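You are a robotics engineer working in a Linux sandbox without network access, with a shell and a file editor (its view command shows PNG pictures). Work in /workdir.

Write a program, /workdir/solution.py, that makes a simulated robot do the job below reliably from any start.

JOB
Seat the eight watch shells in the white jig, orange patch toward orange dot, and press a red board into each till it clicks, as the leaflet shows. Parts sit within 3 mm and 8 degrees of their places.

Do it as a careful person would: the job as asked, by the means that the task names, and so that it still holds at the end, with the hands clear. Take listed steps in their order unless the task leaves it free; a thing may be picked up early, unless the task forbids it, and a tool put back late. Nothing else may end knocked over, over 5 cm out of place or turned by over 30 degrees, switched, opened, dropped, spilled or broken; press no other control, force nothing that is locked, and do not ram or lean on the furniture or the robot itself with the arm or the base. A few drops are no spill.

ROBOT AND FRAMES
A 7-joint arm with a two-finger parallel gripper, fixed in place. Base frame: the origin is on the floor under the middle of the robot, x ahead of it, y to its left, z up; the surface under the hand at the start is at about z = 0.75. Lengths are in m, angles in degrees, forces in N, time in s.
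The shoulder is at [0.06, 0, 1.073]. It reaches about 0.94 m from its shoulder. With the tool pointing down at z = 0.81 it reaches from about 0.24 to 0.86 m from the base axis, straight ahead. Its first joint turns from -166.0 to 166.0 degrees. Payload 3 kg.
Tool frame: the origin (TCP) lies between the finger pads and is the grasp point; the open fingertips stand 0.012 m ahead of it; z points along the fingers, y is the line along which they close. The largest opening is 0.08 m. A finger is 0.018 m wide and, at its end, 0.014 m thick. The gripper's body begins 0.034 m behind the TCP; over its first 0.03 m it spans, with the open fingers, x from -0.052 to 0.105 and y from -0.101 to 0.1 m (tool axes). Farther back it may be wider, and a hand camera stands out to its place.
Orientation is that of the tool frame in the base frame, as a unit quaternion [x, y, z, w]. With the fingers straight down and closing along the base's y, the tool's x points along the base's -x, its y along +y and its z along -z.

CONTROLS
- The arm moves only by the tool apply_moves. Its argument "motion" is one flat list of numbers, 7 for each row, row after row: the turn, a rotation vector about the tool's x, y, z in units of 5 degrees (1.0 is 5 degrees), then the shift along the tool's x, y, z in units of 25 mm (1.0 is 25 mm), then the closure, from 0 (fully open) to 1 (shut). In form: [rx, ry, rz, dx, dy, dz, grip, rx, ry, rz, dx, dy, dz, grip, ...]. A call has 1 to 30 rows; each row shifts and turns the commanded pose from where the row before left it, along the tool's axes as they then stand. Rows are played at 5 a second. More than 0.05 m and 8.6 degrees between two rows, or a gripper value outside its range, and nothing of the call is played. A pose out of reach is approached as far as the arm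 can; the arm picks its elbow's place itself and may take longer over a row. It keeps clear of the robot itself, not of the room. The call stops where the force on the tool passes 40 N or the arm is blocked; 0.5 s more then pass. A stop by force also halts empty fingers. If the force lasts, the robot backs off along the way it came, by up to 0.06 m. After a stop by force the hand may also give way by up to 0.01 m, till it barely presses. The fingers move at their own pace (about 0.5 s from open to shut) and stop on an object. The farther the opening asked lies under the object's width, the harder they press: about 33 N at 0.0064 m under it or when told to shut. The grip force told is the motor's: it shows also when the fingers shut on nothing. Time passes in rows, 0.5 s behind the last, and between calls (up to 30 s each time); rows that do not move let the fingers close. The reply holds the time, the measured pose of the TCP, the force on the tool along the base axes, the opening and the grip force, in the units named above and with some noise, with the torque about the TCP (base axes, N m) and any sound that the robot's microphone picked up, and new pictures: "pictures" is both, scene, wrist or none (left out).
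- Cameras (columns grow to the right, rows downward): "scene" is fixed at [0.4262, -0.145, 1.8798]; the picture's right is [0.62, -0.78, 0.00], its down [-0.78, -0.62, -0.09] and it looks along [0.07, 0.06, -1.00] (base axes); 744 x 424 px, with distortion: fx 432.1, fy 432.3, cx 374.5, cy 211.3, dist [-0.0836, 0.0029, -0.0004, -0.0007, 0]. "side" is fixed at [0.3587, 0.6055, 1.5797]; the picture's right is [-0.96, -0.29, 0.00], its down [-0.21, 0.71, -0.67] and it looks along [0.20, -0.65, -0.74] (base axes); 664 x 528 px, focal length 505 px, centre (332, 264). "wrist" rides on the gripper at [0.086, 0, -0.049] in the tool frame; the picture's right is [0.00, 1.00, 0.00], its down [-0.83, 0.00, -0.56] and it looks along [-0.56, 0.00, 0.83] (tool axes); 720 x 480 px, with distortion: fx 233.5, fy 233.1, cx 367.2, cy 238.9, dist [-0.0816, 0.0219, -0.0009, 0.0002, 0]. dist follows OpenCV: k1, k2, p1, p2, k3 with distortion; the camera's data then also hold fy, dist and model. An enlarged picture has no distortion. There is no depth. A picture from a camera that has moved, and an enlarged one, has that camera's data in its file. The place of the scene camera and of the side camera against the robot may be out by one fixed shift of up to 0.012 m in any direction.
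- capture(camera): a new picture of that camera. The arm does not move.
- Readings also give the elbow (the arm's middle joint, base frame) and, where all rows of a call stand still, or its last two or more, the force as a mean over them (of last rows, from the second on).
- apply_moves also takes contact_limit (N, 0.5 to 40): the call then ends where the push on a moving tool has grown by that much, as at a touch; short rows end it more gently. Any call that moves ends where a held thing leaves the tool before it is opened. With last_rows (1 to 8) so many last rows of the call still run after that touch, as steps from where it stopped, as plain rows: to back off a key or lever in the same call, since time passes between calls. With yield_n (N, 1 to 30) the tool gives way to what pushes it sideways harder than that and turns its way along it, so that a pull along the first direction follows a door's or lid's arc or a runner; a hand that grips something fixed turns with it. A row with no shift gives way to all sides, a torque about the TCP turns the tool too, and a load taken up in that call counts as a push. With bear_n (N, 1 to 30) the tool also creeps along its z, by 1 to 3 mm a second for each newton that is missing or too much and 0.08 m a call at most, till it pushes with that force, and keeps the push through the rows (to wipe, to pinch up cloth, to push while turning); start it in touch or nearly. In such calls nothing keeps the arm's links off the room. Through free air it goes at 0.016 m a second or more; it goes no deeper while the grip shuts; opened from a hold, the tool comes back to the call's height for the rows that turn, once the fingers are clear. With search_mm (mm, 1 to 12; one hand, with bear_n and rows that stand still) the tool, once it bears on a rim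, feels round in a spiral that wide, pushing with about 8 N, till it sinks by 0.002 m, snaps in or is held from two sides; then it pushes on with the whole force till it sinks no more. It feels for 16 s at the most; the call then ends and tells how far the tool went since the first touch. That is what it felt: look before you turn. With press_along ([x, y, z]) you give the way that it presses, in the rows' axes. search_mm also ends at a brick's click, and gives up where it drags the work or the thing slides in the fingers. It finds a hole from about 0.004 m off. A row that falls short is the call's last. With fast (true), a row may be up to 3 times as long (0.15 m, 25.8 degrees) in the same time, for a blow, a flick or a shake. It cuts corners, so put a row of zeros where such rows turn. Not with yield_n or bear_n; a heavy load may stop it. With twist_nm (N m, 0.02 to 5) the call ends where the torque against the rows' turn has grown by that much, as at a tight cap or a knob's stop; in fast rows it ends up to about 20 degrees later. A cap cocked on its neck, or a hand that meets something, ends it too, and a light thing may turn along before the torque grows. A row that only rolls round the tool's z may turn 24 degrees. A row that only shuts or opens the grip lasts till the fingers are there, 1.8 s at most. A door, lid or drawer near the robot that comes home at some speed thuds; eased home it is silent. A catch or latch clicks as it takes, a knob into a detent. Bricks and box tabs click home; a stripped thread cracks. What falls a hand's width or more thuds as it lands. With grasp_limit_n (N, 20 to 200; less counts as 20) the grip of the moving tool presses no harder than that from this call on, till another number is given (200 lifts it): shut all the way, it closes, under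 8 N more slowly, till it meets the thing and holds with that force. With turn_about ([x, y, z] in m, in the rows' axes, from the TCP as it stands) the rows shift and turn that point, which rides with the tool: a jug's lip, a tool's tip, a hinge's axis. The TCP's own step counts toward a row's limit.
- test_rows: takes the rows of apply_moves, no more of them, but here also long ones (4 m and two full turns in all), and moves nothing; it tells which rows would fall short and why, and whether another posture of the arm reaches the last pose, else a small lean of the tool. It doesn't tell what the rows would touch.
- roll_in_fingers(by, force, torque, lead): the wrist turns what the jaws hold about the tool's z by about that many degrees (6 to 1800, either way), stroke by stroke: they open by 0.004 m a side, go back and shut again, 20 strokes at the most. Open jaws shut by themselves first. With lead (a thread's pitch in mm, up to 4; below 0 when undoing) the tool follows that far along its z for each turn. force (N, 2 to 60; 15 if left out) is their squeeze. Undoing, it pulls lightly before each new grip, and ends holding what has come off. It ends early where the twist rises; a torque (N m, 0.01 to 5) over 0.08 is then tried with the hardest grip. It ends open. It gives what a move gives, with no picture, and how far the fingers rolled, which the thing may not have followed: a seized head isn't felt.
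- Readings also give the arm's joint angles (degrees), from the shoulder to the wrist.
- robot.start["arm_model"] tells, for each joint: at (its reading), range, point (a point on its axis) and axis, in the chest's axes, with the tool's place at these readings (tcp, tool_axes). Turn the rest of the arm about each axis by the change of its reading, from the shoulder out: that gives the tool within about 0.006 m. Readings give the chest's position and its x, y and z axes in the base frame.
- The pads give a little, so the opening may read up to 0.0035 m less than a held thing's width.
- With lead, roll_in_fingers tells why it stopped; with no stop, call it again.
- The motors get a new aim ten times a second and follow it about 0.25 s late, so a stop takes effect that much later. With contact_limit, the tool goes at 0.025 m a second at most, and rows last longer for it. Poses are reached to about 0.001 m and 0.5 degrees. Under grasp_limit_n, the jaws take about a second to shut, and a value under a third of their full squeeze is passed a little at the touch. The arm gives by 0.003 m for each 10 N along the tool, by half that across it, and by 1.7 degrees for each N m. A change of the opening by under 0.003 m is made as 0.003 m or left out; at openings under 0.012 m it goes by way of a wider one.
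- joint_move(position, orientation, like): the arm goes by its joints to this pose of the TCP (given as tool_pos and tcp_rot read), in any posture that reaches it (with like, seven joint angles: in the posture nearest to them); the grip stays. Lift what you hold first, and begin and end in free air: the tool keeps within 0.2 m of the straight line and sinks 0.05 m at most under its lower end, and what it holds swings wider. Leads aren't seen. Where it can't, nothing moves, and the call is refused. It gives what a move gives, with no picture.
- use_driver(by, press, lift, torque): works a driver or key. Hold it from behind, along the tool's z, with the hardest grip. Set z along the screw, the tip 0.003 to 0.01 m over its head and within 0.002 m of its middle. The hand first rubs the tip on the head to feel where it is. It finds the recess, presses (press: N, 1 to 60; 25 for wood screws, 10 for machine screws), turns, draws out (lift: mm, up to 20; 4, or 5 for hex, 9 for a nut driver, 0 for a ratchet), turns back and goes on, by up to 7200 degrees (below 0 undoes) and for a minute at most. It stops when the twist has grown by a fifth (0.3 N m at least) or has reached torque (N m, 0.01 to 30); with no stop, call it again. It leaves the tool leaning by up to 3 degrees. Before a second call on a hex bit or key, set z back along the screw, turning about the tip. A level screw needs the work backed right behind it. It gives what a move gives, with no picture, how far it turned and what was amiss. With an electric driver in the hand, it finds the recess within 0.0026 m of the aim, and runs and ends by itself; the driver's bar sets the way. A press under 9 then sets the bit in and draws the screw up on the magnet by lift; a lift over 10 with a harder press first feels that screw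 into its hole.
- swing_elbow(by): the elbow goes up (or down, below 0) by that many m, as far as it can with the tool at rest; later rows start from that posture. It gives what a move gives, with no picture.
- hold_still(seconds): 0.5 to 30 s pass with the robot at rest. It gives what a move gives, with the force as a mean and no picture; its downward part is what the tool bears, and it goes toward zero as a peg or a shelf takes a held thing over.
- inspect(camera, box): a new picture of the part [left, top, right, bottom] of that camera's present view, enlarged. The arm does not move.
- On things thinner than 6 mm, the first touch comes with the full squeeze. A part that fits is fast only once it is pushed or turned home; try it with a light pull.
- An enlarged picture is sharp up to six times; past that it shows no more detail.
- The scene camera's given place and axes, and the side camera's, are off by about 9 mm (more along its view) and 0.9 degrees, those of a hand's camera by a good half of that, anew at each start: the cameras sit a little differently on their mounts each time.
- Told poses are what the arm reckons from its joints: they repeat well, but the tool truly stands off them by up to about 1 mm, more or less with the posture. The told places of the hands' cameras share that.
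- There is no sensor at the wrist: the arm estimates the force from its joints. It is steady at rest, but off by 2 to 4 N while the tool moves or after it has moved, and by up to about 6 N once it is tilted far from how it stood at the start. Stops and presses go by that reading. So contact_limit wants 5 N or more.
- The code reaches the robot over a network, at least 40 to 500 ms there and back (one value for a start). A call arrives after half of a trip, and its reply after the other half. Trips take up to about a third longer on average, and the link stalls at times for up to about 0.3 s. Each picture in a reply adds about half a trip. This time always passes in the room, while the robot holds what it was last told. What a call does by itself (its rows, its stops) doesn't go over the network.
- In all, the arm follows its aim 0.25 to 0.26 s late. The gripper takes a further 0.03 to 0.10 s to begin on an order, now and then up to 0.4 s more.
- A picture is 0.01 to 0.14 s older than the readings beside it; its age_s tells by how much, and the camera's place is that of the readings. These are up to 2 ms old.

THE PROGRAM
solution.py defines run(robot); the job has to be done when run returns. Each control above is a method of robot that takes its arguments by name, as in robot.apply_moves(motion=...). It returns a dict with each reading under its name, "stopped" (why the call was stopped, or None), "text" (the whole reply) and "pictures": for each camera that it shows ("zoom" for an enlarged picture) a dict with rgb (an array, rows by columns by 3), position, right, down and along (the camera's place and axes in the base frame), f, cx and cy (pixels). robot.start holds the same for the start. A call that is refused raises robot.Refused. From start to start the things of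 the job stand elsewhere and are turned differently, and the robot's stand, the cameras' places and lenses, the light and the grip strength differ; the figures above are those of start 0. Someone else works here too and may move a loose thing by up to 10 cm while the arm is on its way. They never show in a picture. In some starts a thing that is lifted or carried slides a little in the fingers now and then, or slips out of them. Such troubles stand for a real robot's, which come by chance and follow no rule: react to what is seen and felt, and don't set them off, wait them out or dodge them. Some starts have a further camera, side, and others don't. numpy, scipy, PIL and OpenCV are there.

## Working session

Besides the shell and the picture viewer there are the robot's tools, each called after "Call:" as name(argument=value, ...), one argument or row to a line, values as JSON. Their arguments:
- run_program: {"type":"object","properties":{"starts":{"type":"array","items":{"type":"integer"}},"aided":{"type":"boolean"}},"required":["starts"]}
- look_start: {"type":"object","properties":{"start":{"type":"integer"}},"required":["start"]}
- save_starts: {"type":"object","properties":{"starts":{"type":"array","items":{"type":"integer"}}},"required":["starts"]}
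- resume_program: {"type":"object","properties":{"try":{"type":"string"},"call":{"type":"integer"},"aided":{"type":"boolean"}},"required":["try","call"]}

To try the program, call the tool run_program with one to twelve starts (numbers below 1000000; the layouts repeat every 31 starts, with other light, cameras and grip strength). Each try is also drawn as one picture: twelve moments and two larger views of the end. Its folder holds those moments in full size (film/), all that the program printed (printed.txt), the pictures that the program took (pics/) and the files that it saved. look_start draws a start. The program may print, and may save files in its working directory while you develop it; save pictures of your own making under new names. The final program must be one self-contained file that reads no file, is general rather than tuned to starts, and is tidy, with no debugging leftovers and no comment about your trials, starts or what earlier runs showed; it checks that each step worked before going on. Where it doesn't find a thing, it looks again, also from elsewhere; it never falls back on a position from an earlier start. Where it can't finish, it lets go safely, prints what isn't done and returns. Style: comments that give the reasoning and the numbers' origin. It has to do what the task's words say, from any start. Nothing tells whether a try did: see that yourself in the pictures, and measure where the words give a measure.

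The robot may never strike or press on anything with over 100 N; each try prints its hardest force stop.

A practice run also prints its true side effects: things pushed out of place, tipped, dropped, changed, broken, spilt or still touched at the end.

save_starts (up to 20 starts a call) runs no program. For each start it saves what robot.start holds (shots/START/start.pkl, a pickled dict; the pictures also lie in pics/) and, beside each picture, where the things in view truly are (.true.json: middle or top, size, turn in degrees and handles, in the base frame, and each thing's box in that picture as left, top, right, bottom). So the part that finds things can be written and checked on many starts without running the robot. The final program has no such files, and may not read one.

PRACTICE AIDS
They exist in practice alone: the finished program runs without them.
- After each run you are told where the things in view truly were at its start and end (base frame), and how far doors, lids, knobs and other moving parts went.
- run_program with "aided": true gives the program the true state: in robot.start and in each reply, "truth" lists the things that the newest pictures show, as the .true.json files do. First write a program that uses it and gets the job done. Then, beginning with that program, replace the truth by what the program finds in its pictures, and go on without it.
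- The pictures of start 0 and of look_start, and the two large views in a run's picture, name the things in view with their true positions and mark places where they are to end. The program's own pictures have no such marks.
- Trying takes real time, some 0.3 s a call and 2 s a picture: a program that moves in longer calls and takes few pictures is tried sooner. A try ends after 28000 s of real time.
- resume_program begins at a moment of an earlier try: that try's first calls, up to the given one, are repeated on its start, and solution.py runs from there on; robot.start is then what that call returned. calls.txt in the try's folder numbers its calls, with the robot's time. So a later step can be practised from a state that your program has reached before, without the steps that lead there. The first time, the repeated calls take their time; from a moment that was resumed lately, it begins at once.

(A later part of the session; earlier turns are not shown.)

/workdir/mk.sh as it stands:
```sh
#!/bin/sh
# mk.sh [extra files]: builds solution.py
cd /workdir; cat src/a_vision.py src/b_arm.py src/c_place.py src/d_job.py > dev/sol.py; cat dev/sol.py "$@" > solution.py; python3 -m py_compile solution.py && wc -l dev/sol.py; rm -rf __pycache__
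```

Call:
run_program(
  starts=[412,413,414,416,417,418,419,420,421,422,423,424],
)

```text
start 412: the program ran to its end; ended at 1087 s after 580 calls; force stops 0; side effects: none; picture: runs/047_start412/film.png
truly, at the start (base frame, m): bare watch shell middle [0.471, 0.497, 0.759], turned -55.0 degrees; bare watch shell middle [0.505, 0.431, 0.759], turned -62.0 degrees; bare watch shell middle [0.52, 0.522, 0.759], turned 107.0 degrees; bare watch shell middle [0.554, 0.457, 0.759], turned -65.0 degrees; bare watch shell middle [0.57, 0.548, 0.759], turned -73.0 degrees; bare watch shell middle [0.604, 0.482, 0.759], turned 121.0 degrees; bare watch shell middle [0.62, 0.574, 0.759], turned -64.0 degrees; bare watch shell middle [0.654, 0.508, 0.759], turned -53.0 degrees; red watch board middle [0.733, 0.013, 0.761], turned -128.0 degrees; red watch board middle [0.824, -0.178, 0.769], turned -63.0 degrees; red watch board middle [0.632, -0.132, 0.771], turned -25.0 degrees; red watch board middle [0.644, -0.292, 0.763], turned -94.0 degrees; red watch board middle [0.724, 0.2, 0.761], turned 130.0 degrees; red watch board middle [0.457, -0.033, 0.761], turned 46.0 degrees; red watch board middle [0.46, -0.246, 0.761], turned -89.0 degrees; red watch board middle [0.467, -0.141, 0.761], turned 165.0 degrees
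truly, at the end (base frame, m): bare watch shell middle [0.575, 0.188, 0.771], turned -90.0 degrees; bare watch shell middle [0.645, 0.118, 0.771], turned -90.0 degrees; bare watch shell middle [0.646, 0.048, 0.771], turned -90.0 degrees; bare watch shell middle [0.645, 0.188, 0.771], turned -90.0 degrees; bare watch shell middle [0.645, 0.258, 0.771], turned -90.0 degrees; bare watch shell middle [0.575, 0.258, 0.771], turned -90.0 degrees; bare watch shell middle [0.574, 0.048, 0.771], turned -90.0 degrees; bare watch shell middle [0.576, 0.118, 0.771], turned -90.0 degrees; red watch board middle [0.637, 0.181, 0.781], turned -90.0 degrees; red watch board middle [0.567, 0.041, 0.781], turned -90.0 degrees; red watch board middle [0.568, 0.111, 0.781], turned -91.0 degrees; red watch board middle [0.638, 0.11, 0.781], turned -91.0 degrees; red watch board middle [0.567, 0.181, 0.781], turned -90.0 degrees; red watch board middle [0.638, 0.04, 0.781], turned -90.0 degrees; red watch board middle [0.637, 0.25, 0.781], turned -91.0 degrees; red watch board middle [0.567, 0.251, 0.781], turned -90.0 degrees
All eight shells are seated, and each board has clicked home.

start 413: the program ran to its end; ended at 1133 s after 705 calls; force stops 0; side effects: none; picture: runs/047_start413/film.png
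truly, at the start (base frame, m): bare watch shell middle [0.533, 0.548, 0.759], turned -95.0 degrees; bare watch shell middle [0.516, 0.476, 0.759], turned -102.0 degrees; bare watch shell middle [0.587, 0.536, 0.759], turned 67.0 degrees; bare watch shell middle [0.571, 0.464, 0.759], turned -105.0 degrees; bare watch shell middle [0.642, 0.524, 0.759], turned -114.0 degrees; bare watch shell middle [0.626, 0.451, 0.759], turned 81.0 degrees; bare watch shell middle [0.697, 0.511, 0.759], turned -104.0 degrees; bare watch shell middle [0.68, 0.439, 0.759], turned -93.0 degrees; red watch board middle [0.732, -0.219, 0.769], turned -21.0 degrees; red watch board middle [0.441, -0.172, 0.761], turned -19.0 degrees; red watch board middle [0.717, 0.127, 0.761], turned -166.0 degrees; red watch board middle [0.675, -0.3, 0.767], turned -82.0 degrees; red watch board middle [0.706, 0.195, 0.765], turned 6.0 degrees; red watch board middle [0.837, -0.211, 0.764], turned -79.0 degrees; red watch board middle [0.64, 0.0, 0.773], turned 27.0 degrees; red watch board middle [0.465, -0.092, 0.761], turned 67.0 degrees
truly, at the end (base frame, m): bare watch shell middle [0.575, 0.258, 0.771], turned -90.0 degrees; bare watch shell middle [0.644, 0.188, 0.771], turned -90.0 degrees; bare watch shell middle [0.575, 0.187, 0.771], turned -90.0 degrees; bare watch shell middle [0.646, 0.259, 0.771], turned -90.0 degrees; bare watch shell middle [0.576, 0.118, 0.771], turned -90.0 degrees; bare watch shell middle [0.645, 0.049, 0.771], turned -90.0 degrees; bare watch shell middle [0.575, 0.048, 0.771], turned -90.0 degrees; bare watch shell middle [0.645, 0.118, 0.771], turned -90.0 degrees; red watch board middle [0.568, 0.25, 0.781], turned -90.0 degrees; red watch board middle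 [0.638, 0.251, 0.781], turned -90.0 degrees; red watch board middle [0.568, 0.111, 0.781], turned -90.0 degrees; red watch board middle [0.637, 0.041, 0.781], turned -90.0 degrees; red watch board middle [0.568, 0.041, 0.781], turned -91.0 degrees; red watch board middle [0.568, 0.18, 0.781], turned -90.0 degrees; red watch board middle [0.637, 0.18, 0.781], turned -90.0 degrees; red watch board middle [0.638, 0.111, 0.781], turned -90.0 degrees
Trouble: the board is no longer where it was.
Trouble: no loose board is to be seen.
All eight shells are seated, and each board has clicked home.

start 414: the program ran to its end; ended at 856 s after 564 calls; force stops 0; side effects: none; picture: runs/047_start414/film.png
truly, at the start (base frame, m): bare watch shell middle [0.551, 0.344, 0.759], turned -79.0 degrees; bare watch shell middle [0.555, 0.27, 0.759], turned -86.0 degrees; bare watch shell middle [0.606, 0.348, 0.759], turned 83.0 degrees; bare watch shell middle [0.611, 0.274, 0.759], turned -89.0 degrees; bare watch shell middle [0.662, 0.351, 0.759], turned -97.0 degrees; bare watch shell middle [0.667, 0.277, 0.759], turned 97.0 degrees; bare watch shell middle [0.718, 0.355, 0.759], turned -88.0 degrees; bare watch shell middle [0.723, 0.281, 0.759], turned -77.0 degrees; red watch board middle [0.614, -0.374, 0.769], turned 1.0 degrees; red watch board middle [0.719, -0.462, 0.761], turned 144.0 degrees; red watch board middle [0.852, -0.325, 0.761], turned 74.0 degrees; red watch board middle [0.513, -0.124, 0.767], turned -93.0 degrees; red watch board middle [0.779, -0.319, 0.767], turned 105.0 degrees; red watch board middle [0.444, -0.17, 0.761], turned 29.0 degrees; red watch board middle [0.673, -0.212, 0.773], turned -147.0 degrees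; red watch board middle [0.524, -0.37, 0.767], turned 124.0 degrees
truly, at the end (base frame, m): bare watch shell middle [0.645, -0.103, 0.771], turned -90.0 degrees; bare watch shell middle [0.576, -0.032, 0.771], turned -90.0 degrees; bare watch shell middle [0.645, 0.037, 0.771], turned -90.0 degrees; bare watch shell middle [0.576, 0.038, 0.771], turned -90.0 degrees; bare watch shell middle [0.645, 0.108, 0.771], turned -90.0 degrees; bare watch shell middle [0.575, 0.108, 0.771], turned -90.0 degrees; bare watch shell middle [0.576, -0.103, 0.771], turned -90.0 degrees; bare watch shell middle [0.646, -0.032, 0.771], turned -90.0 degrees; red watch board middle [0.638, 0.1, 0.781], turned -90.0 degrees; red watch board middle [0.638, -0.11, 0.781], turned -90.0 degrees; red watch board middle [0.568, -0.11, 0.781], turned -91.0 degrees; red watch board middle [0.637, 0.03, 0.781], turned -90.0 degrees; red watch board middle [0.568, -0.04, 0.781], turned -90.0 degrees; red watch board middle [0.568, 0.101, 0.781], turned -90.0 degrees; red watch board middle [0.638, -0.04, 0.781], turned -91.0 degrees; red watch board middle [0.568, 0.031, 0.781], turned -90.0 degrees
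All eight shells are seated, and each board has clicked home.

start 416: the program ran to its end; ended at 1197 s after 659 calls; force stops 0; side effects: none; picture: runs/047_start416/film.png
truly, at the start (base frame, m): bare watch shell middle [0.577, 0.545, 0.759], turned -78.0 degrees; bare watch shell middle [0.582, 0.471, 0.759], turned -85.0 degrees; bare watch shell middle [0.632, 0.549, 0.759], turned 84.0 degrees; bare watch shell middle [0.638, 0.475, 0.759], turned -88.0 degrees; bare watch shell middle [0.688, 0.554, 0.759], turned -96.0 degrees; bare watch shell middle [0.694, 0.48, 0.759], turned 98.0 degrees; bare watch shell middle [0.744, 0.558, 0.759], turned -87.0 degrees; bare watch shell middle [0.75, 0.484, 0.759], turned -76.0 degrees; red watch board middle [0.521, -0.039, 0.761], turned -145.0 degrees; red watch board middle [0.667, -0.334, 0.762], turned 78.0 degrees; red watch board middle [0.493, -0.183, 0.765], turned -110.0 degrees; red watch board middle [0.772, 0.099, 0.761], turned -89.0 degrees; red watch board middle [0.713, -0.236, 0.767], turned 134.0 degrees; red watch board middle [0.628, -0.012, 0.766], turned 111.0 degrees; red watch board middle [0.876, -0.182, 0.761], turned -56.0 degrees; red watch board middle [0.505, -0.263, 0.765], turned 74.0 degrees
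truly, at the end (base frame, m): bare watch shell middle [0.695, 0.119, 0.771], turned -90.0 degrees; bare watch shell middle [0.694, 0.257, 0.771], turned -90.0 degrees; bare watch shell middle [0.626, 0.258, 0.771], turned -90.0 degrees; bare watch shell middle [0.695, 0.189, 0.771], turned -90.0 degrees; bare watch shell middle [0.625, 0.188, 0.771], turned -90.0 degrees; bare watch shell middle [0.695, 0.047, 0.771], turned -90.0 degrees; bare watch shell middle [0.625, 0.048, 0.771], turned -90.0 degrees; bare watch shell middle [0.625, 0.118, 0.771], turned -90.0 degrees; red watch board middle [0.688, 0.04, 0.781], turned -90.0 degrees; red watch board middle [0.618, 0.25, 0.781], turned -90.0 degrees; red watch board middle [0.688, 0.181, 0.781], turned -91.0 degrees; red watch board middle [0.688, 0.111, 0.781], turned -90.0 degrees; red watch board middle [0.618, 0.111, 0.781], turned -90.0 degrees; red watch board middle [0.687, 0.25, 0.781], turned -91.0 degrees; red watch board middle [0.617, 0.041, 0.781], turned -90.0 degrees; red watch board middle [0.617, 0.18, 0.781], turned -91.0 degrees
All eight shells are seated, and each board has clicked home.

start 417: the program ran to its end; ended at 955 s after 564 calls; force stops 0; side effects: none; picture: runs/047_start417/film.png
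truly, at the start (base frame, m): bare watch shell middle [0.467, 0.243, 0.759], turned -57.0 degrees; bare watch shell middle [0.499, 0.176, 0.759], turned -64.0 degrees; bare watch shell middle [0.518, 0.267, 0.759], turned 105.0 degrees; bare watch shell middle [0.55, 0.2, 0.759], turned -67.0 degrees; bare watch shell middle [0.568, 0.291, 0.759], turned -75.0 degrees; bare watch shell middle [0.6, 0.224, 0.759], turned 119.0 degrees; bare watch shell middle [0.619, 0.315, 0.759], turned -66.0 degrees; bare watch shell middle [0.651, 0.249, 0.759], turned -55.0 degrees; red watch board middle [0.53, -0.515, 0.761], turned 0.0 degrees; red watch board middle [0.547, -0.09, 0.774], turned 95.0 degrees; red watch board middle [0.505, -0.192, 0.761], turned 62.0 degrees; red watch board middle [0.671, -0.353, 0.769], turned -138.0 degrees; red watch board middle [0.703, -0.084, 0.766], turned 106.0 degrees; red watch board middle [0.536, -0.443, 0.77], turned 151.0 degrees; red watch board middle [0.446, -0.393, 0.761], turned -6.0 degrees; red watch board middle [0.669, -0.432, 0.77], turned 88.0 degrees
truly, at the end (base frame, m): bare watch shell middle [0.575, -0.082, 0.771], turned -90.0 degrees; bare watch shell middle [0.576, 0.058, 0.771], turned -90.0 degrees; bare watch shell middle [0.575, -0.013, 0.771], turned -90.0 degrees; bare watch shell middle [0.645, -0.082, 0.771], turned -90.0 degrees; bare watch shell middle [0.645, -0.152, 0.771], turned -90.0 degrees; bare watch shell middle [0.645, 0.058, 0.771], turned -90.0 degrees; bare watch shell middle [0.575, -0.151, 0.771], turned -90.0 degrees; bare watch shell middle [0.646, -0.012, 0.771], turned -90.0 degrees; red watch board middle [0.638, -0.019, 0.781], turned -90.0 degrees; red watch board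 middle [0.637, -0.09, 0.781], turned -90.0 degrees; red watch board middle [0.568, 0.051, 0.781], turned -90.0 degrees; red watch board middle [0.567, -0.02, 0.781], turned -90.0 degrees; red watch board middle [0.638, -0.16, 0.781], turned -90.0 degrees; red watch board middle [0.568, -0.089, 0.781], turned -90.0 degrees; red watch board middle [0.637, 0.051, 0.781], turned -90.0 degrees; red watch board middle [0.567, -0.159, 0.781], turned -91.0 degrees
All eight shells are seated, and each board has clicked home.

start 418: the program ran to its end; ended at 1201 s after 662 calls; force stops 0; side effects: none; picture: runs/047_start418/film.png
truly, at the start (base frame, m): bare watch shell middle [0.516, 0.505, 0.759], turned -87.0 degrees; bare watch shell middle [0.511, 0.431, 0.759], turned -94.0 degrees; bare watch shell middle [0.572, 0.501, 0.759], turned 75.0 degrees; bare watch shell middle [0.566, 0.427, 0.759], turned -96.0 degrees; bare watch shell middle [0.627, 0.497, 0.759], turned -105.0 degrees; bare watch shell middle [0.622, 0.423, 0.759], turned 90.0 degrees; bare watch shell middle [0.683, 0.493, 0.759], turned -96.0 degrees; bare watch shell middle [0.678, 0.419, 0.759], turned -84.0 degrees; red watch board middle [0.549, -0.347, 0.761], turned 22.0 degrees; red watch board middle [0.784, -0.364, 0.761], turned 133.0 degrees; red watch board middle [0.495, 0.053, 0.761], turned -25.0 degrees; red watch board middle [0.466, -0.112, 0.761], turned -100.0 degrees; red watch board middle [0.478, -0.249, 0.761], turned 78.0 degrees; red watch board middle [0.835, -0.163, 0.761], turned -1.0 degrees; red watch board middle [0.649, -0.092, 0.761], turned 99.0 degrees; red watch board middle [0.667, -0.316, 0.765], turned 40.0 degrees
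truly, at the end (base frame, m): bare watch shell middle [0.576, 0.138, 0.771], turned -90.0 degrees; bare watch shell middle [0.645, 0.068, 0.771], turned -90.0 degrees; bare watch shell middle [0.575, 0.068, 0.771], turned -90.0 degrees; bare watch shell middle [0.646, 0.139, 0.771], turned -90.0 degrees; bare watch shell middle [0.645, 0.208, 0.771], turned -90.0 degrees; bare watch shell middle [0.645, -0.002, 0.771], turned -90.0 degrees; bare watch shell middle [0.576, -0.002, 0.771], turned -90.0 degrees; bare watch shell middle [0.576, 0.208, 0.771], turned -90.0 degrees; red watch board middle [0.638, 0.201, 0.781], turned -90.0 degrees; red watch board middle [0.638, 0.06, 0.781], turned -89.0 degrees; red watch board middle [0.567, 0.061, 0.781], turned -90.0 degrees; red watch board middle [0.638, 0.131, 0.781], turned -90.0 degrees; red watch board middle [0.637, -0.01, 0.781], turned -90.0 degrees; red watch board middle [0.568, -0.01, 0.781], turned -90.0 degrees; red watch board middle [0.568, 0.201, 0.781], turned -91.0 degrees; red watch board middle [0.568, 0.13, 0.781], turned -90.0 degrees
Trouble: the board is no longer where it was.
Trouble: stopped in row 3: the held thing left the tool; the commanded pose is now the measured one.
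Trouble: stopped in row 5: the held thing left the tool; the commanded pose is now the measured one.
All eight shells are seated, and each board has clicked home.

start 419: the program ran to its end; ended at 1005 s after 587 calls; force stops 0; side effects: none; picture: runs/047_start419/film.png
truly, at the start (base frame, m): bare watch shell middle [0.43, 0.501, 0.759], turned -59.0 degrees; bare watch shell middle [0.46, 0.433, 0.759], turned -66.0 degrees; bare watch shell middle [0.481, 0.524, 0.759], turned 103.0 degrees; bare watch shell middle [0.511, 0.456, 0.759], turned -68.0 degrees; bare watch shell middle [0.532, 0.546, 0.759], turned -77.0 degrees; bare watch shell middle [0.562, 0.479, 0.759], turned 117.0 degrees; bare watch shell middle [0.584, 0.569, 0.759], turned -68.0 degrees; bare watch shell middle [0.614, 0.501, 0.759], turned -57.0 degrees; red watch board middle [0.697, -0.045, 0.761], turned 16.0 degrees; red watch board middle [0.712, 0.056, 0.761], turned 150.0 degrees; red watch board middle [0.54, -0.216, 0.769], turned 114.0 degrees; red watch board middle [0.735, -0.202, 0.761], turned 151.0 degrees; red watch board middle [0.825, -0.264, 0.761], turned -92.0 degrees; red watch board middle [0.591, -0.293, 0.766], turned -117.0 degrees; red watch board middle [0.771, -0.33, 0.761], turned 104.0 degrees; red watch board middle [0.469, -0.167, 0.773], turned -7.0 degrees
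truly, at the end (base frame, m): bare watch shell middle [0.575, 0.188, 0.771], turned -90.0 degrees; bare watch shell middle [0.646, 0.048, 0.771], turned -90.0 degrees; bare watch shell middle [0.576, 0.119, 0.771], turned -90.0 degrees; bare watch shell middle [0.645, 0.118, 0.771], turned -90.0 degrees; bare watch shell middle [0.645, 0.189, 0.771], turned -90.0 degrees; bare watch shell middle [0.576, 0.049, 0.771], turned -90.0 degrees; bare watch shell middle [0.575, 0.259, 0.771], turned -90.0 degrees; bare watch shell middle [0.645, 0.258, 0.771], turned -90.0 degrees; red watch board middle [0.567, 0.181, 0.781], turned -90.0 degrees; red watch board middle [0.637, 0.181, 0.781], turned -91.0 degrees; red watch board middle [0.568, 0.111, 0.781], turned -90.0 degrees; red watch board middle [0.638, 0.04, 0.781], turned -90.0 degrees; red watch board middle [0.568, 0.041, 0.781], turned -90.0 degrees; red watch board middle [0.638, 0.111, 0.781], turned -90.0 degrees; red watch board middle [0.567, 0.251, 0.781], turned -90.0 degrees; red watch board middle [0.637, 0.25, 0.781], turned -90.0 degrees
Trouble: stopped in row 12: the held thing left the tool; the commanded pose is now the measured one.
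All eight shells are seated, and each board has clicked home.

start 420: the program ran to its end; ended at 1039 s after 595 calls; force stops 1, the hardest at 40 N; side effects: none; picture: runs/047_start420/film.png
truly, at the start (base frame, m): bare watch shell middle [0.496, 0.455, 0.759], turned -102.0 degrees; bare watch shell middle [0.472, 0.385, 0.759], turned -109.0 degrees; bare watch shell middle [0.549, 0.436, 0.759], turned 60.0 degrees; bare watch shell middle [0.525, 0.366, 0.759], turned -111.0 degrees; bare watch shell middle [0.602, 0.418, 0.759], turned -120.0 degrees; bare watch shell middle [0.578, 0.348, 0.759], turned 75.0 degrees; bare watch shell middle [0.655, 0.4, 0.759], turned -111.0 degrees; bare watch shell middle [0.631, 0.33, 0.759], turned -100.0 degrees; red watch board middle [0.541, -0.147, 0.761], turned 90.0 degrees; red watch board middle [0.537, -0.214, 0.761], turned 86.0 degrees; red watch board middle [0.531, -0.001, 0.773], turned -137.0 degrees; red watch board middle [0.705, -0.399, 0.771], turned -46.0 degrees; red watch board middle [0.457, -0.14, 0.761], turned 146.0 degrees; red watch board middle [0.768, -0.444, 0.764], turned -60.0 degrees; red watch board middle [0.515, -0.383, 0.763], turned -146.0 degrees; red watch board middle [0.713, -0.031, 0.761], turned -172.0 degrees
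truly, at the end (base frame, m): bare watch shell middle [0.575, 0.088, 0.771], turned -90.0 degrees; bare watch shell middle [0.575, -0.052, 0.771], turned -90.0 degrees; bare watch shell middle [0.575, 0.018, 0.771], turned -90.0 degrees; bare watch shell middle [0.576, 0.159, 0.771], turned -90.0 degrees; bare watch shell middle [0.645, 0.158, 0.771], turned -90.0 degrees; bare watch shell middle [0.645, -0.052, 0.771], turned -90.0 degrees; bare watch shell middle [0.646, 0.088, 0.771], turned -90.0 degrees; bare watch shell middle [0.645, 0.018, 0.771], turned -90.0 degrees; red watch board middle [0.638, -0.06, 0.781], turned -90.0 degrees; red watch board middle [0.638, 0.011, 0.781], turned -90.0 degrees; red watch board middle [0.637, 0.151, 0.781], turned -91.0 degrees; red watch board middle [0.567, 0.011, 0.781], turned -90.0 degrees; red watch board middle [0.568, 0.151, 0.781], turned -90.0 degrees; red watch board middle [0.568, -0.059, 0.781], turned -90.0 degrees; red watch board middle [0.638, 0.08, 0.781], turned -90.0 degrees; red watch board middle [0.567, 0.08, 0.781], turned -89.0 degrees
All eight shells are seated, and each board has clicked home.

start 421: the program ran to its end; ended at 948 s after 568 calls; force stops 0; side effects: none; picture: runs/047_start421/film.png
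truly, at the start (base frame, m): bare watch shell middle [0.562, 0.557, 0.759], turned -106.0 degrees; bare watch shell middle [0.533, 0.49, 0.759], turned -113.0 degrees; bare watch shell middle [0.613, 0.535, 0.759], turned 56.0 degrees; bare watch shell middle [0.584, 0.467, 0.759], turned -116.0 degrees; bare watch shell middle [0.665, 0.513, 0.759], turned -124.0 degrees; bare watch shell middle [0.635, 0.445, 0.759], turned 70.0 degrees; bare watch shell middle [0.716, 0.49, 0.759], turned -115.0 degrees; bare watch shell middle [0.687, 0.423, 0.759], turned -104.0 degrees; red watch board middle [0.467, -0.111, 0.761], turned -165.0 degrees; red watch board middle [0.534, -0.258, 0.768], turned -109.0 degrees; red watch board middle [0.611, 0.15, 0.773], turned 107.0 degrees; red watch board middle [0.675, -0.196, 0.772], turned 32.0 degrees; red watch board middle [0.728, -0.286, 0.762], turned 122.0 degrees; red watch board middle [0.824, -0.106, 0.761], turned 125.0 degrees; red watch board middle [0.752, 0.042, 0.761], turned 157.0 degrees; red watch board middle [0.801, -0.263, 0.762], turned 64.0 degrees
truly, at the end (base frame, m): bare watch shell middle [0.576, 0.259, 0.771], turned -90.0 degrees; bare watch shell middle [0.646, 0.188, 0.771], turned -90.0 degrees; bare watch shell middle [0.575, 0.118, 0.771], turned -90.0 degrees; bare watch shell middle [0.645, 0.258, 0.771], turned -90.0 degrees; bare watch shell middle [0.576, 0.188, 0.771], turned -90.0 degrees; bare watch shell middle [0.646, 0.048, 0.771], turned -90.0 degrees; bare watch shell middle [0.576, 0.048, 0.771], turned -90.0 degrees; bare watch shell middle [0.645, 0.118, 0.771], turned -90.0 degrees; red watch board middle [0.638, 0.11, 0.781], turned -90.0 degrees; red watch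 board middle [0.568, 0.18, 0.781], turned -90.0 degrees; red watch board middle [0.638, 0.251, 0.781], turned -90.0 degrees; red watch board middle [0.568, 0.04, 0.781], turned -90.0 degrees; red watch board middle [0.638, 0.04, 0.781], turned -90.0 degrees; red watch board middle [0.568, 0.251, 0.781], turned -90.0 degrees; red watch board middle [0.567, 0.111, 0.781], turned -91.0 degrees; red watch board middle [0.638, 0.18, 0.781], turned -90.0 degrees
All eight shells are seated, and each board has clicked home.

start 422: the program ran to its end; ended at 959 s after 619 calls; force stops 0; side effects: none; picture: runs/047_start422/film.png
truly, at the start (base frame, m): bare watch shell middle [0.208, 0.721, 0.759], turned -42.0 degrees; bare watch shell middle [0.257, 0.665, 0.759], turned -49.0 degrees; bare watch shell middle [0.251, 0.758, 0.759], turned 120.0 degrees; bare watch shell middle [0.299, 0.702, 0.759], turned -51.0 degrees; bare watch shell middle [0.293, 0.795, 0.759], turned -60.0 degrees; bare watch shell middle [0.341, 0.739, 0.759], turned 135.0 degrees; bare watch shell middle [0.335, 0.831, 0.759], turned -50.0 degrees; bare watch shell middle [0.384, 0.776, 0.759], turned -39.0 degrees; red watch board middle [0.646, 0.263, 0.764], turned 76.0 degrees; red watch board middle [0.515, 0.311, 0.761], turned 168.0 degrees; red watch board middle [0.604, 0.555, 0.761], turned -118.0 degrees; red watch board middle [0.731, 0.476, 0.761], turned 99.0 degrees; red watch board middle [0.829, 0.196, 0.772], turned -166.0 degrees; red watch board middle [0.704, 0.335, 0.762], turned 46.0 degrees; red watch board middle [0.793, 0.081, 0.761], turned 139.0 degrees; red watch board middle [0.683, 0.124, 0.761], turned 90.0 degrees
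truly, at the end (base frame, m): bare watch shell middle [0.586, 0.469, 0.771], turned -45.0 degrees; bare watch shell middle [0.535, 0.519, 0.771], turned -45.0 degrees; bare watch shell middle [0.634, 0.419, 0.771], turned -45.0 degrees; bare watch shell middle [0.486, 0.568, 0.771], turned -45.0 degrees; bare watch shell middle [0.486, 0.469, 0.771], turned -45.0 degrees; bare watch shell middle [0.436, 0.518, 0.771], turned -45.0 degrees; bare watch shell middle [0.586, 0.37, 0.771], turned -45.0 degrees; bare watch shell middle [0.536, 0.42, 0.771], turned -45.0 degrees; red watch board middle [0.585, 0.359, 0.781], turned -45.0 degrees; red watch board middle [0.486, 0.459, 0.781], turned -45.0 degrees; red watch board middle [0.535, 0.409, 0.781], turned -45.0 degrees; red watch board middle [0.436, 0.508, 0.781], turned -45.0 degrees; red watch board middle [0.535, 0.508, 0.781], turned -45.0 degrees; red watch board middle [0.585, 0.458, 0.781], turned -45.0 degrees; red watch board middle [0.634, 0.408, 0.781], turned -45.0 degrees; red watch board middle [0.485, 0.558, 0.781], turned -45.0 degrees
All eight shells are seated, and each board has clicked home.

start 423: the program ran to its end; ended at 961 s after 604 calls; force stops 0; side effects: none; picture: runs/047_start423/film.png
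truly, at the start (base frame, m): bare watch shell middle [0.515, 0.496, 0.759], turned -67.0 degrees; bare watch shell middle [0.536, 0.425, 0.759], turned -73.0 degrees; bare watch shell middle [0.569, 0.511, 0.759], turned 95.0 degrees; bare watch shell middle [0.59, 0.44, 0.759], turned -76.0 degrees; bare watch shell middle [0.623, 0.527, 0.759], turned -85.0 degrees; bare watch shell middle [0.644, 0.456, 0.759], turned 110.0 degrees; bare watch shell middle [0.677, 0.542, 0.759], turned -75.0 degrees; bare watch shell middle [0.697, 0.471, 0.759], turned -64.0 degrees; red watch board middle [0.541, 0.071, 0.773], turned 48.0 degrees; red watch board middle [0.608, -0.256, 0.768], turned 96.0 degrees; red watch board middle [0.739, -0.273, 0.765], turned -53.0 degrees; red watch board middle [0.545, -0.118, 0.761], turned 93.0 degrees; red watch board middle [0.679, -0.335, 0.762], turned -98.0 degrees; red watch board middle [0.604, -0.028, 0.764], turned -53.0 degrees; red watch board middle [0.458, -0.205, 0.761], turned 89.0 degrees; red watch board middle [0.85, -0.291, 0.762], turned 177.0 degrees
truly, at the end (base frame, m): bare watch shell middle [0.576, 0.259, 0.771], turned -90.0 degrees; bare watch shell middle [0.646, 0.119, 0.771], turned -90.0 degrees; bare watch shell middle [0.645, 0.048, 0.771], turned -90.0 degrees; bare watch shell middle [0.646, 0.189, 0.771], turned -90.0 degrees; bare watch shell middle [0.645, 0.258, 0.771], turned -90.0 degrees; bare watch shell middle [0.575, 0.189, 0.771], turned -90.0 degrees; bare watch shell middle [0.575, 0.048, 0.771], turned -90.0 degrees; bare watch shell middle [0.576, 0.118, 0.771], turned -90.0 degrees; red watch board middle [0.638, 0.251, 0.781], turned -90.0 degrees; red watch board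 middle [0.568, 0.041, 0.781], turned -90.0 degrees; red watch board middle [0.567, 0.181, 0.781], turned -90.0 degrees; red watch board middle [0.638, 0.041, 0.781], turned -90.0 degrees; red watch board middle [0.638, 0.111, 0.781], turned -91.0 degrees; red watch board middle [0.638, 0.181, 0.781], turned -91.0 degrees; red watch board middle [0.568, 0.111, 0.781], turned -90.0 degrees; red watch board middle [0.568, 0.251, 0.781], turned -90.0 degrees
All eight shells are seated, and each board has clicked home.

start 424: the program ran to its end; ended at 1038 s after 639 calls; force stops 0; side effects: none; picture: runs/047_start424/film.png
truly, at the start (base frame, m): bare watch shell middle [0.479, 0.35, 0.759], turned -86.0 degrees; bare watch shell middle [0.475, 0.276, 0.759], turned -92.0 degrees; bare watch shell middle [0.535, 0.347, 0.759], turned 76.0 degrees; bare watch shell middle [0.531, 0.273, 0.759], turned -95.0 degrees; bare watch shell middle [0.591, 0.345, 0.759], turned -104.0 degrees; bare watch shell middle [0.587, 0.271, 0.759], turned 91.0 degrees; bare watch shell middle [0.647, 0.342, 0.759], turned -94.0 degrees; bare watch shell middle [0.643, 0.268, 0.759], turned -83.0 degrees; red watch board middle [0.591, 0.067, 0.773], turned -123.0 degrees; red watch board middle [0.626, -0.18, 0.762], turned 30.0 degrees; red watch board middle [0.683, -0.465, 0.765], turned 112.0 degrees; red watch board middle [0.498, -0.168, 0.761], turned 60.0 degrees; red watch board middle [0.756, -0.276, 0.765], turned 4.0 degrees; red watch board middle [0.486, -0.401, 0.761], turned -113.0 degrees; red watch board middle [0.751, -0.06, 0.761], turned -168.0 degrees; red watch board middle [0.516, -0.485, 0.762], turned 59.0 degrees
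truly, at the end (base frame, m): bare watch shell middle [0.646, -0.032, 0.771], turned -90.0 degrees; bare watch shell middle [0.574, -0.102, 0.771], turned -90.0 degrees; bare watch shell middle [0.645, 0.039, 0.771], turned -90.0 degrees; bare watch shell middle [0.575, -0.032, 0.771], turned -90.0 degrees; bare watch shell middle [0.646, 0.109, 0.771], turned -90.0 degrees; bare watch shell middle [0.645, -0.102, 0.771], turned -90.0 degrees; bare watch shell middle [0.576, 0.038, 0.771], turned -90.0 degrees; bare watch shell middle [0.576, 0.109, 0.771], turned -90.0 degrees; red watch board middle [0.638, 0.101, 0.781], turned -90.0 degrees; red watch board middle [0.567, -0.109, 0.781], turned -91.0 degrees; red watch board middle [0.568, 0.101, 0.781], turned -90.0 degrees; red watch board middle [0.568, 0.03, 0.781], turned -90.0 degrees; red watch board middle [0.567, -0.04, 0.781], turned -90.0 degrees; red watch board middle [0.638, -0.04, 0.781], turned -90.0 degrees; red watch board middle [0.638, -0.11, 0.781], turned -90.0 degrees; red watch board middle [0.638, 0.031, 0.781], turned -90.0 degrees
All eight shells are seated, and each board has clicked home.
```

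```bash
cd /workdir && cp solution.py dev/solution_047.py; ls runs/047_start420; grep -n -i -B6 -A4 "force" runs/047_start420/calls.txt | cut -c1-260 | head -60; echo; head -5 runs/047_start420/calls.txt | cut -c1-300
```

```text
calls.txt
film
film.png
pics
printed.txt
solution.py

1 1.0 s capture
2 5.8 s apply_moves
3 6.1 s capture
4 9.3 s apply_moves
5 10.8 s swing_elbow
```

View /workdir/runs/047_start420/film.png

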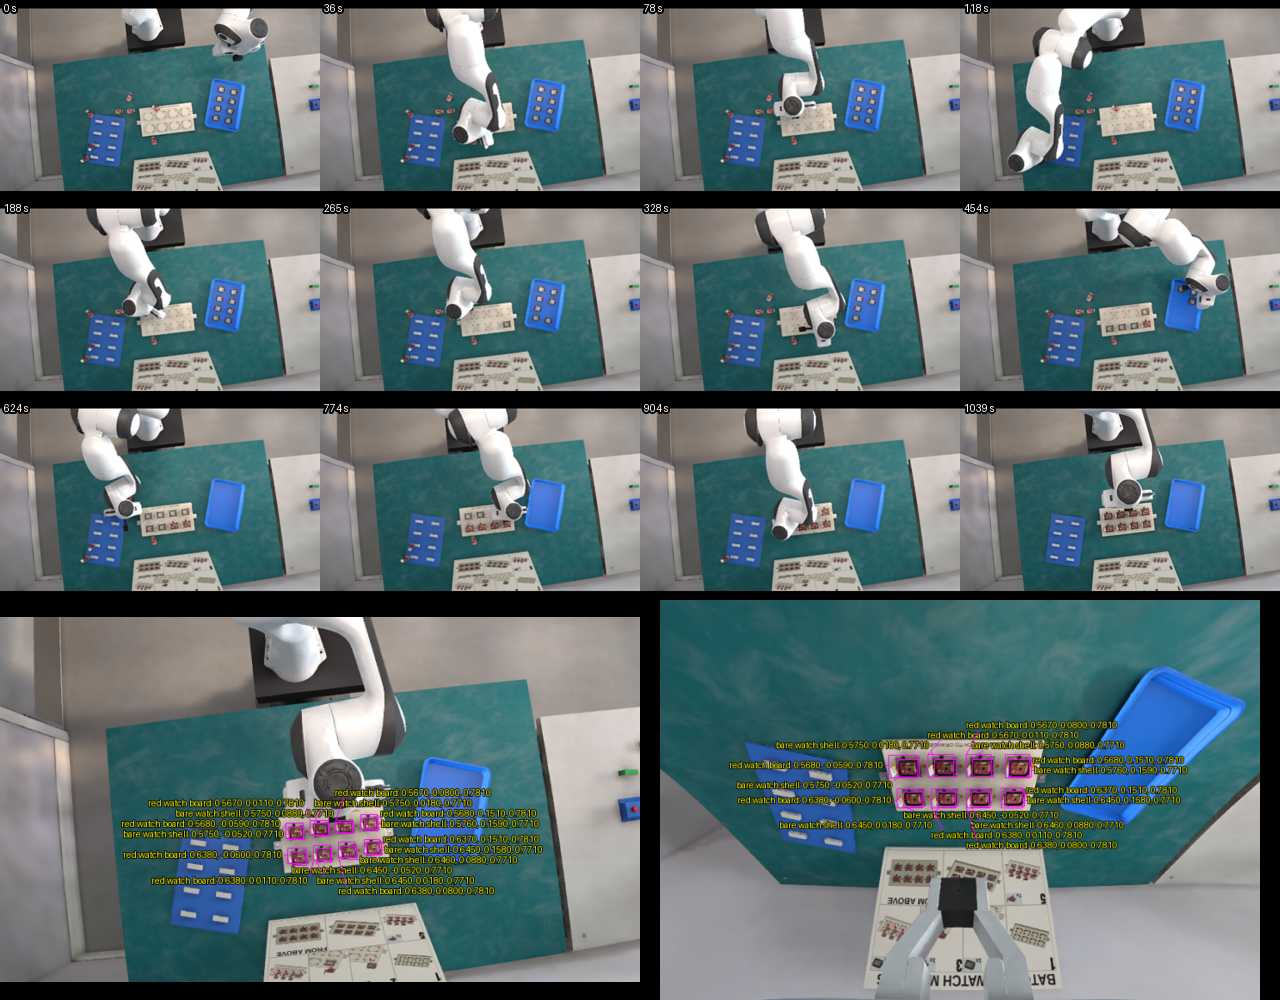

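```bash
cd /workdir && awk 'NF>4' runs/047_start420/calls.txt | head -20; cat runs/047_start420/printed.txt; sed -n 1,80p dev/debug.py; cat dev/t6.py dev/t11.py
```

```text
All eight shells are seated, and each board has clicked home.


# ======== practice-only logging ========
import time as _time, traceback as _tb, pickle as _pk
np.set_printoptions(suppress=True, linewidth=200)
_J = []
_calls = open('readings.txt', 'w')
_pr, _log, _TR = print, open('log.txt', 'w'), []
def print(*a):
    _pr(*a, file=_log, flush=True)
    if str(a[0]).startswith(('Trouble', 'While')): _TR.append(a); _pr('      ^^^^ at #%d' % _N[0], file=_log)
    if str(a[0]).startswith(('Not done', 'All eight', 'real')): _pr(*a)
def _t(): return '%6.1f' % _J[0].arm.reading['time_s'] if _J else ''
def _p(T): return 'None' if T is None else '%s yaw %.1f tilt %.1f' % ((T[:3,3]*1000).round(1), heading(T[:3,0]), tilt(T))
_N = [0]
def _wrap(cls, name, after=None, before=None):
    f = getattr(cls, name) if isinstance(cls, type) else cls[name]
    def g(*a, **k):
        if before: print(_t(), '#%d' % _N[0], name, '>', before(*a, **k))
        r = f(*a, **k)
        if after:
            s = after(r, *a, **k)
            if s is not None: print(_t(), '#%d' % _N[0], '  ', name, s)
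        return r
    if isinstance(cls, type): setattr(cls, name, g)
    else: cls[name] = g
_S = [0]
_rf = refine
def refine(*a, **k):
    r = _rf(*a, **k); _S[0] = max(_S[0], r[0]); return r
def _share():
    s = _S[0]; _S[0] = 0; return 'share %.2f' % s
_wrap(Job, '__init__', lambda r, s, robot: _J.append(s))
_wrap(Job, 'fill', before=lambda s, k, n: '======== %s %d' % (k.name, n))
_wrap(Job, 'look_at', lambda r, s, k, p, **kw: '%s near %s: %s %s' % (k.name, p.round(3), _p(r), _share()))
_wrap(Job, 'look_again', lambda r, s, k, g, *a: '%s: %s %s | vs guess %s' % (k.name, _p(r), _share(), '' if r is None else _p(inv(g) @ r)))
_wrap(Job, 'pick', lambda r, s, *a: 'held %s w %.1f joints %s' % (_p(inv(s.load.pose) @ DOWN), s.arm.opening*1000, s.arm.reading['joint angles']))
_wrap(Job, 'set_aside', lambda r, s, *a: _p(r.pose), before=lambda s, *a: 'ASIDE')
_wrap(Job, 'find_seat', lambda r, s, k, n: 'vs nest ' + _p(inv(s.jig @ NESTS[n]) @ r) + str(s.arm.reading['joint angles']))
_wrap(Job, 'note', lambda r, s, k, f: None if r is None or r.nest is None else 'IN NEST %d %s %s' % (r.nest, k.name, _p(inv(s.jig @ NESTS[r.nest]) @ f)))
def _sv(r, s):
    h = s.heights(); cv2.imwrite('map%d.png' % s.surveys, np.uint8(np.clip((h - s.terrain.table) * 7000 + 30, 0, 255))[::-1])
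    _pk.dump(dict(jig=s.jig, corr=s.arm.correction, heights=cv2.imencode('.png', np.uint16(s.terrain.heights*10000))[1], parts=[(p.kind.name, p.pose, p.nest) for p in s.parts]), open('survey%d.pkl' % s.surveys, 'wb'))
    return 'SURVEY blue %s leaflet %s parts %s' % ([_p(b) for b in s.terrain.blue], None if s.terrain.leaflet is None else s.terrain.leaflet[:2].round(3).tolist(), Counter(p.kind.name for p in s.parts))
_wrap(Job, 'survey', _sv)
_wrap(Arm, 'feel', lambda r, s, g, *a, **k: 'left %s F %s %s' % (((s.tool[:3,3]-g[:3,3])*1000).round(1), s.reading['ft_force'], s.reading['stopped'] or ''))
def _fo(r, s, poses, pressing=False, **k):
    R = s.reading
    if R['stopped'] or R.get('heard'): return 'stopped=%s heard=%s F %s at %s j %s' % (R['stopped'], R.get('heard'), R['ft_force'], R['tool_pos'], R['joint angles'])
_wrap(Arm, 'follow', _fo)
_wrap(globals(), 'spot_jig', lambda r, v: _p(r))
def _cal(r, views, jig):
    out = 'corr %s %s jig %s' % (Rotation.from_matrix(r[0][:3,:3]).as_rotvec(degrees=True).round(2), (r[0][:3,3]*1000).round(2), _p(r[1]))
    for v in views:
        d = measure_dots(v, r[1]); m = dot_misses(v, r[1], d).reshape(-1, 2)
        out += '\n      %d dots' % len(d) + ('' if not d else ' mean %s sd %s' % (m.mean(0).round(2), m.std(0).round(2)))
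    return out
_wrap(globals(), 'calibrate', _cal)
class _R:
    def __init__(s, r): s.r = r; s.start = r.start; s.Refused = r.Refused
    def __getattr__(s, n):
        def f(**k):
            r = getattr(s.r, n)(**k); _N[0] += 1
            _pr(_N[0], n, len(k.get('motion', [])) // 7, *[r.get(q) for q in ('tool_pos', 'tcp_rot', 'ft_force', 'gripper_width', 'gripper_force', 'joint angles', 'stopped')], file=_calls, flush=True)
            return r
        return f
_run = run
def run(robot):
    t = _time.time(); c = _time.process_time()
    _run(_R(robot)); print('real', round(_time.time() - t), 'cpu', round(_time.process_time() - c), 'troubles', len(_TR))
_wo = ways_out
def ways_out(L):
    r = _wo(L)
    if r: print('@@', _t(), 'WEDGED', _p(L), 'n', (L[:2,2]*57).round(1), [[(f.round().tolist(), t.round().tolist(), round(l*1000)) for f, t, l in w] for w in r[:2]])
    return r
_ea = Arm.ease
def _ease(s, f, t, l):
    a, n = s.tool, _N[0]; _ea(s, f, t, l); R = _J[0].jig[:3, :3]
    print('@@', _t(), 'ease', (f @ R).round(), (t @ R).round(), 'calls', _N[0] - n, 'went', ((s.tool - a)[:3, 3] @ R / MM).round(1), 'turn %.0f' % apart(a, s.tool)[1], 'w %.1f' % (s.opening / MM), 'grip', s.reading['gripper_force'])
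Arm.ease = _ease
_wrap(Job, 'slide', lambda r, s, b: '@@ SLID %s -> %s' % (_p(b.pose), _p(r.pose)))
_fah = Job.fits_as_held
def _fits(s, nest, slack=0):
    r = _fah(s, nest, slack)
    if not r:
        kind = s.load.kind
        tool = NESTS[nest] @ shift(z=kind.seat_z) @ inv(s.load.pose)
        print('@@', _t(), 'NOFIT nest', nest, kind.name, 'slack', slack, 'axis %.1f tilt %.1f cam %.1f' % (abs(angle(tool[:3, 1], np.array(kind.grips[0][0])) - 90), tilt(tool), angle(tool[:3, 0], UP)),
              'strain', strain(s.jig @ tool).round(), np.round(posture(s.jig @ tool), 2))
    return r
Job.fits_as_held = _fits
_fol = Arm.follow
def _follow(s, poses, *a, **k):
    r = _fol(s, poses, *a, **k)
    if 'out of reach' in s.reading['text']: print('@@', _t(), '#%d' % _N[0], 'REACH goal', _p(poses[-1] @ DOWN), np.round(posture(poses[-1]), 3), [l for l in s.reading['text'].split('\n') if 'reach' in l or 'joint' in l])
    return r
Arm.follow = _follow
```

```bash
cd /workdir && ./mk.sh dev/debug.py dev/t6.py dev/t11.py
```

```text
1692 dev/sol.py
```

Call:
run_program(
  starts=[420,413],
)

```text
start 420: the program ran to its end; ended at 997 s after 584 calls; force stops 0; side effects: none; picture: runs/048_start420/film.png
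truly, at the start (base frame, m): bare watch shell middle [0.496, 0.455, 0.759], turned -102.0 degrees; bare watch shell middle [0.472, 0.385, 0.759], turned -109.0 degrees; bare watch shell middle [0.549, 0.436, 0.759], turned 60.0 degrees; bare watch shell middle [0.525, 0.366, 0.759], turned -111.0 degrees; bare watch shell middle [0.602, 0.418, 0.759], turned -120.0 degrees; bare watch shell middle [0.578, 0.348, 0.759], turned 75.0 degrees; bare watch shell middle [0.655, 0.4, 0.759], turned -111.0 degrees; bare watch shell middle [0.631, 0.33, 0.759], turned -100.0 degrees; red watch board middle [0.541, -0.147, 0.761], turned 90.0 degrees; red watch board middle [0.537, -0.214, 0.761], turned 86.0 degrees; red watch board middle [0.531, -0.001, 0.773], turned -137.0 degrees; red watch board middle [0.705, -0.399, 0.771], turned -46.0 degrees; red watch board middle [0.457, -0.14, 0.761], turned 146.0 degrees; red watch board middle [0.768, -0.444, 0.764], turned -60.0 degrees; red watch board middle [0.515, -0.383, 0.763], turned -146.0 degrees; red watch board middle [0.713, -0.031, 0.761], turned -172.0 degrees
truly, at the end (base frame, m): bare watch shell middle [0.645, -0.052, 0.771], turned -90.0 degrees; bare watch shell middle [0.575, 0.159, 0.771], turned -90.0 degrees; bare watch shell middle [0.575, -0.052, 0.771], turned -90.0 degrees; bare watch shell middle [0.575, 0.089, 0.771], turned -90.0 degrees; bare watch shell middle [0.646, 0.159, 0.771], turned -90.0 degrees; bare watch shell middle [0.575, 0.018, 0.771], turned -90.0 degrees; bare watch shell middle [0.646, 0.088, 0.771], turned -90.0 degrees; bare watch shell middle [0.645, 0.018, 0.771], turned -90.0 degrees; red watch board middle [0.637, -0.059, 0.781], turned -90.0 degrees; red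 watch board middle [0.638, 0.011, 0.781], turned -90.0 degrees; red watch board middle [0.638, 0.151, 0.781], turned -90.0 degrees; red watch board middle [0.567, 0.011, 0.781], turned -89.0 degrees; red watch board middle [0.568, 0.151, 0.781], turned -90.0 degrees; red watch board middle [0.567, -0.059, 0.781], turned -90.0 degrees; red watch board middle [0.638, 0.081, 0.781], turned -90.0 degrees; red watch board middle [0.568, 0.081, 0.781], turned -90.0 degrees
All eight shells are seated, and each board has clicked home.
real 591 cpu 26 troubles 0

start 413: the program ran to its end; ended at 941 s after 598 calls; force stops 0; side effects: none; picture: runs/048_start413/film.png
truly, at the start (base frame, m): bare watch shell middle [0.533, 0.548, 0.759], turned -95.0 degrees; bare watch shell middle [0.516, 0.476, 0.759], turned -102.0 degrees; bare watch shell middle [0.587, 0.536, 0.759], turned 67.0 degrees; bare watch shell middle [0.571, 0.464, 0.759], turned -105.0 degrees; bare watch shell middle [0.642, 0.524, 0.759], turned -114.0 degrees; bare watch shell middle [0.626, 0.451, 0.759], turned 81.0 degrees; bare watch shell middle [0.697, 0.511, 0.759], turned -104.0 degrees; bare watch shell middle [0.68, 0.439, 0.759], turned -93.0 degrees; red watch board middle [0.732, -0.219, 0.769], turned -21.0 degrees; red watch board middle [0.441, -0.172, 0.761], turned -19.0 degrees; red watch board middle [0.717, 0.127, 0.761], turned -166.0 degrees; red watch board middle [0.675, -0.3, 0.767], turned -82.0 degrees; red watch board middle [0.706, 0.195, 0.765], turned 6.0 degrees; red watch board middle [0.837, -0.211, 0.764], turned -79.0 degrees; red watch board middle [0.64, 0.0, 0.773], turned 27.0 degrees; red watch board middle [0.465, -0.092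, 0.761], turned 67.0 degrees
truly, at the end (base frame, m): bare watch shell middle [0.645, 0.258, 0.771], turned -90.0 degrees; bare watch shell middle [0.645, 0.119, 0.771], turned -90.0 degrees; bare watch shell middle [0.575, 0.188, 0.771], turned -89.0 degrees; bare watch shell middle [0.646, 0.189, 0.771], turned -90.0 degrees; bare watch shell middle [0.575, 0.118, 0.771], turned -90.0 degrees; bare watch shell middle [0.574, 0.258, 0.771], turned -90.0 degrees; bare watch shell middle [0.575, 0.048, 0.771], turned -90.0 degrees; bare watch shell middle [0.646, 0.047, 0.771], turned -90.0 degrees; red watch board middle [0.568, 0.181, 0.781], turned -90.0 degrees; red watch board middle [0.638, 0.251, 0.781], turned -90.0 degrees; red watch board middle [0.568, 0.11, 0.781], turned -90.0 degrees; red watch board middle [0.567, 0.251, 0.781], turned -90.0 degrees; red watch board middle [0.637, 0.111, 0.781], turned -90.0 degrees; red watch board middle [0.567, 0.041, 0.781], turned -90.0 degrees; red watch board middle [0.638, 0.181, 0.781], turned -90.0 degrees; red watch board middle [0.638, 0.04, 0.781], turned -90.0 degrees
All eight shells are seated, and each board has clicked home.
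real 564 cpu 26 troubles 0
```

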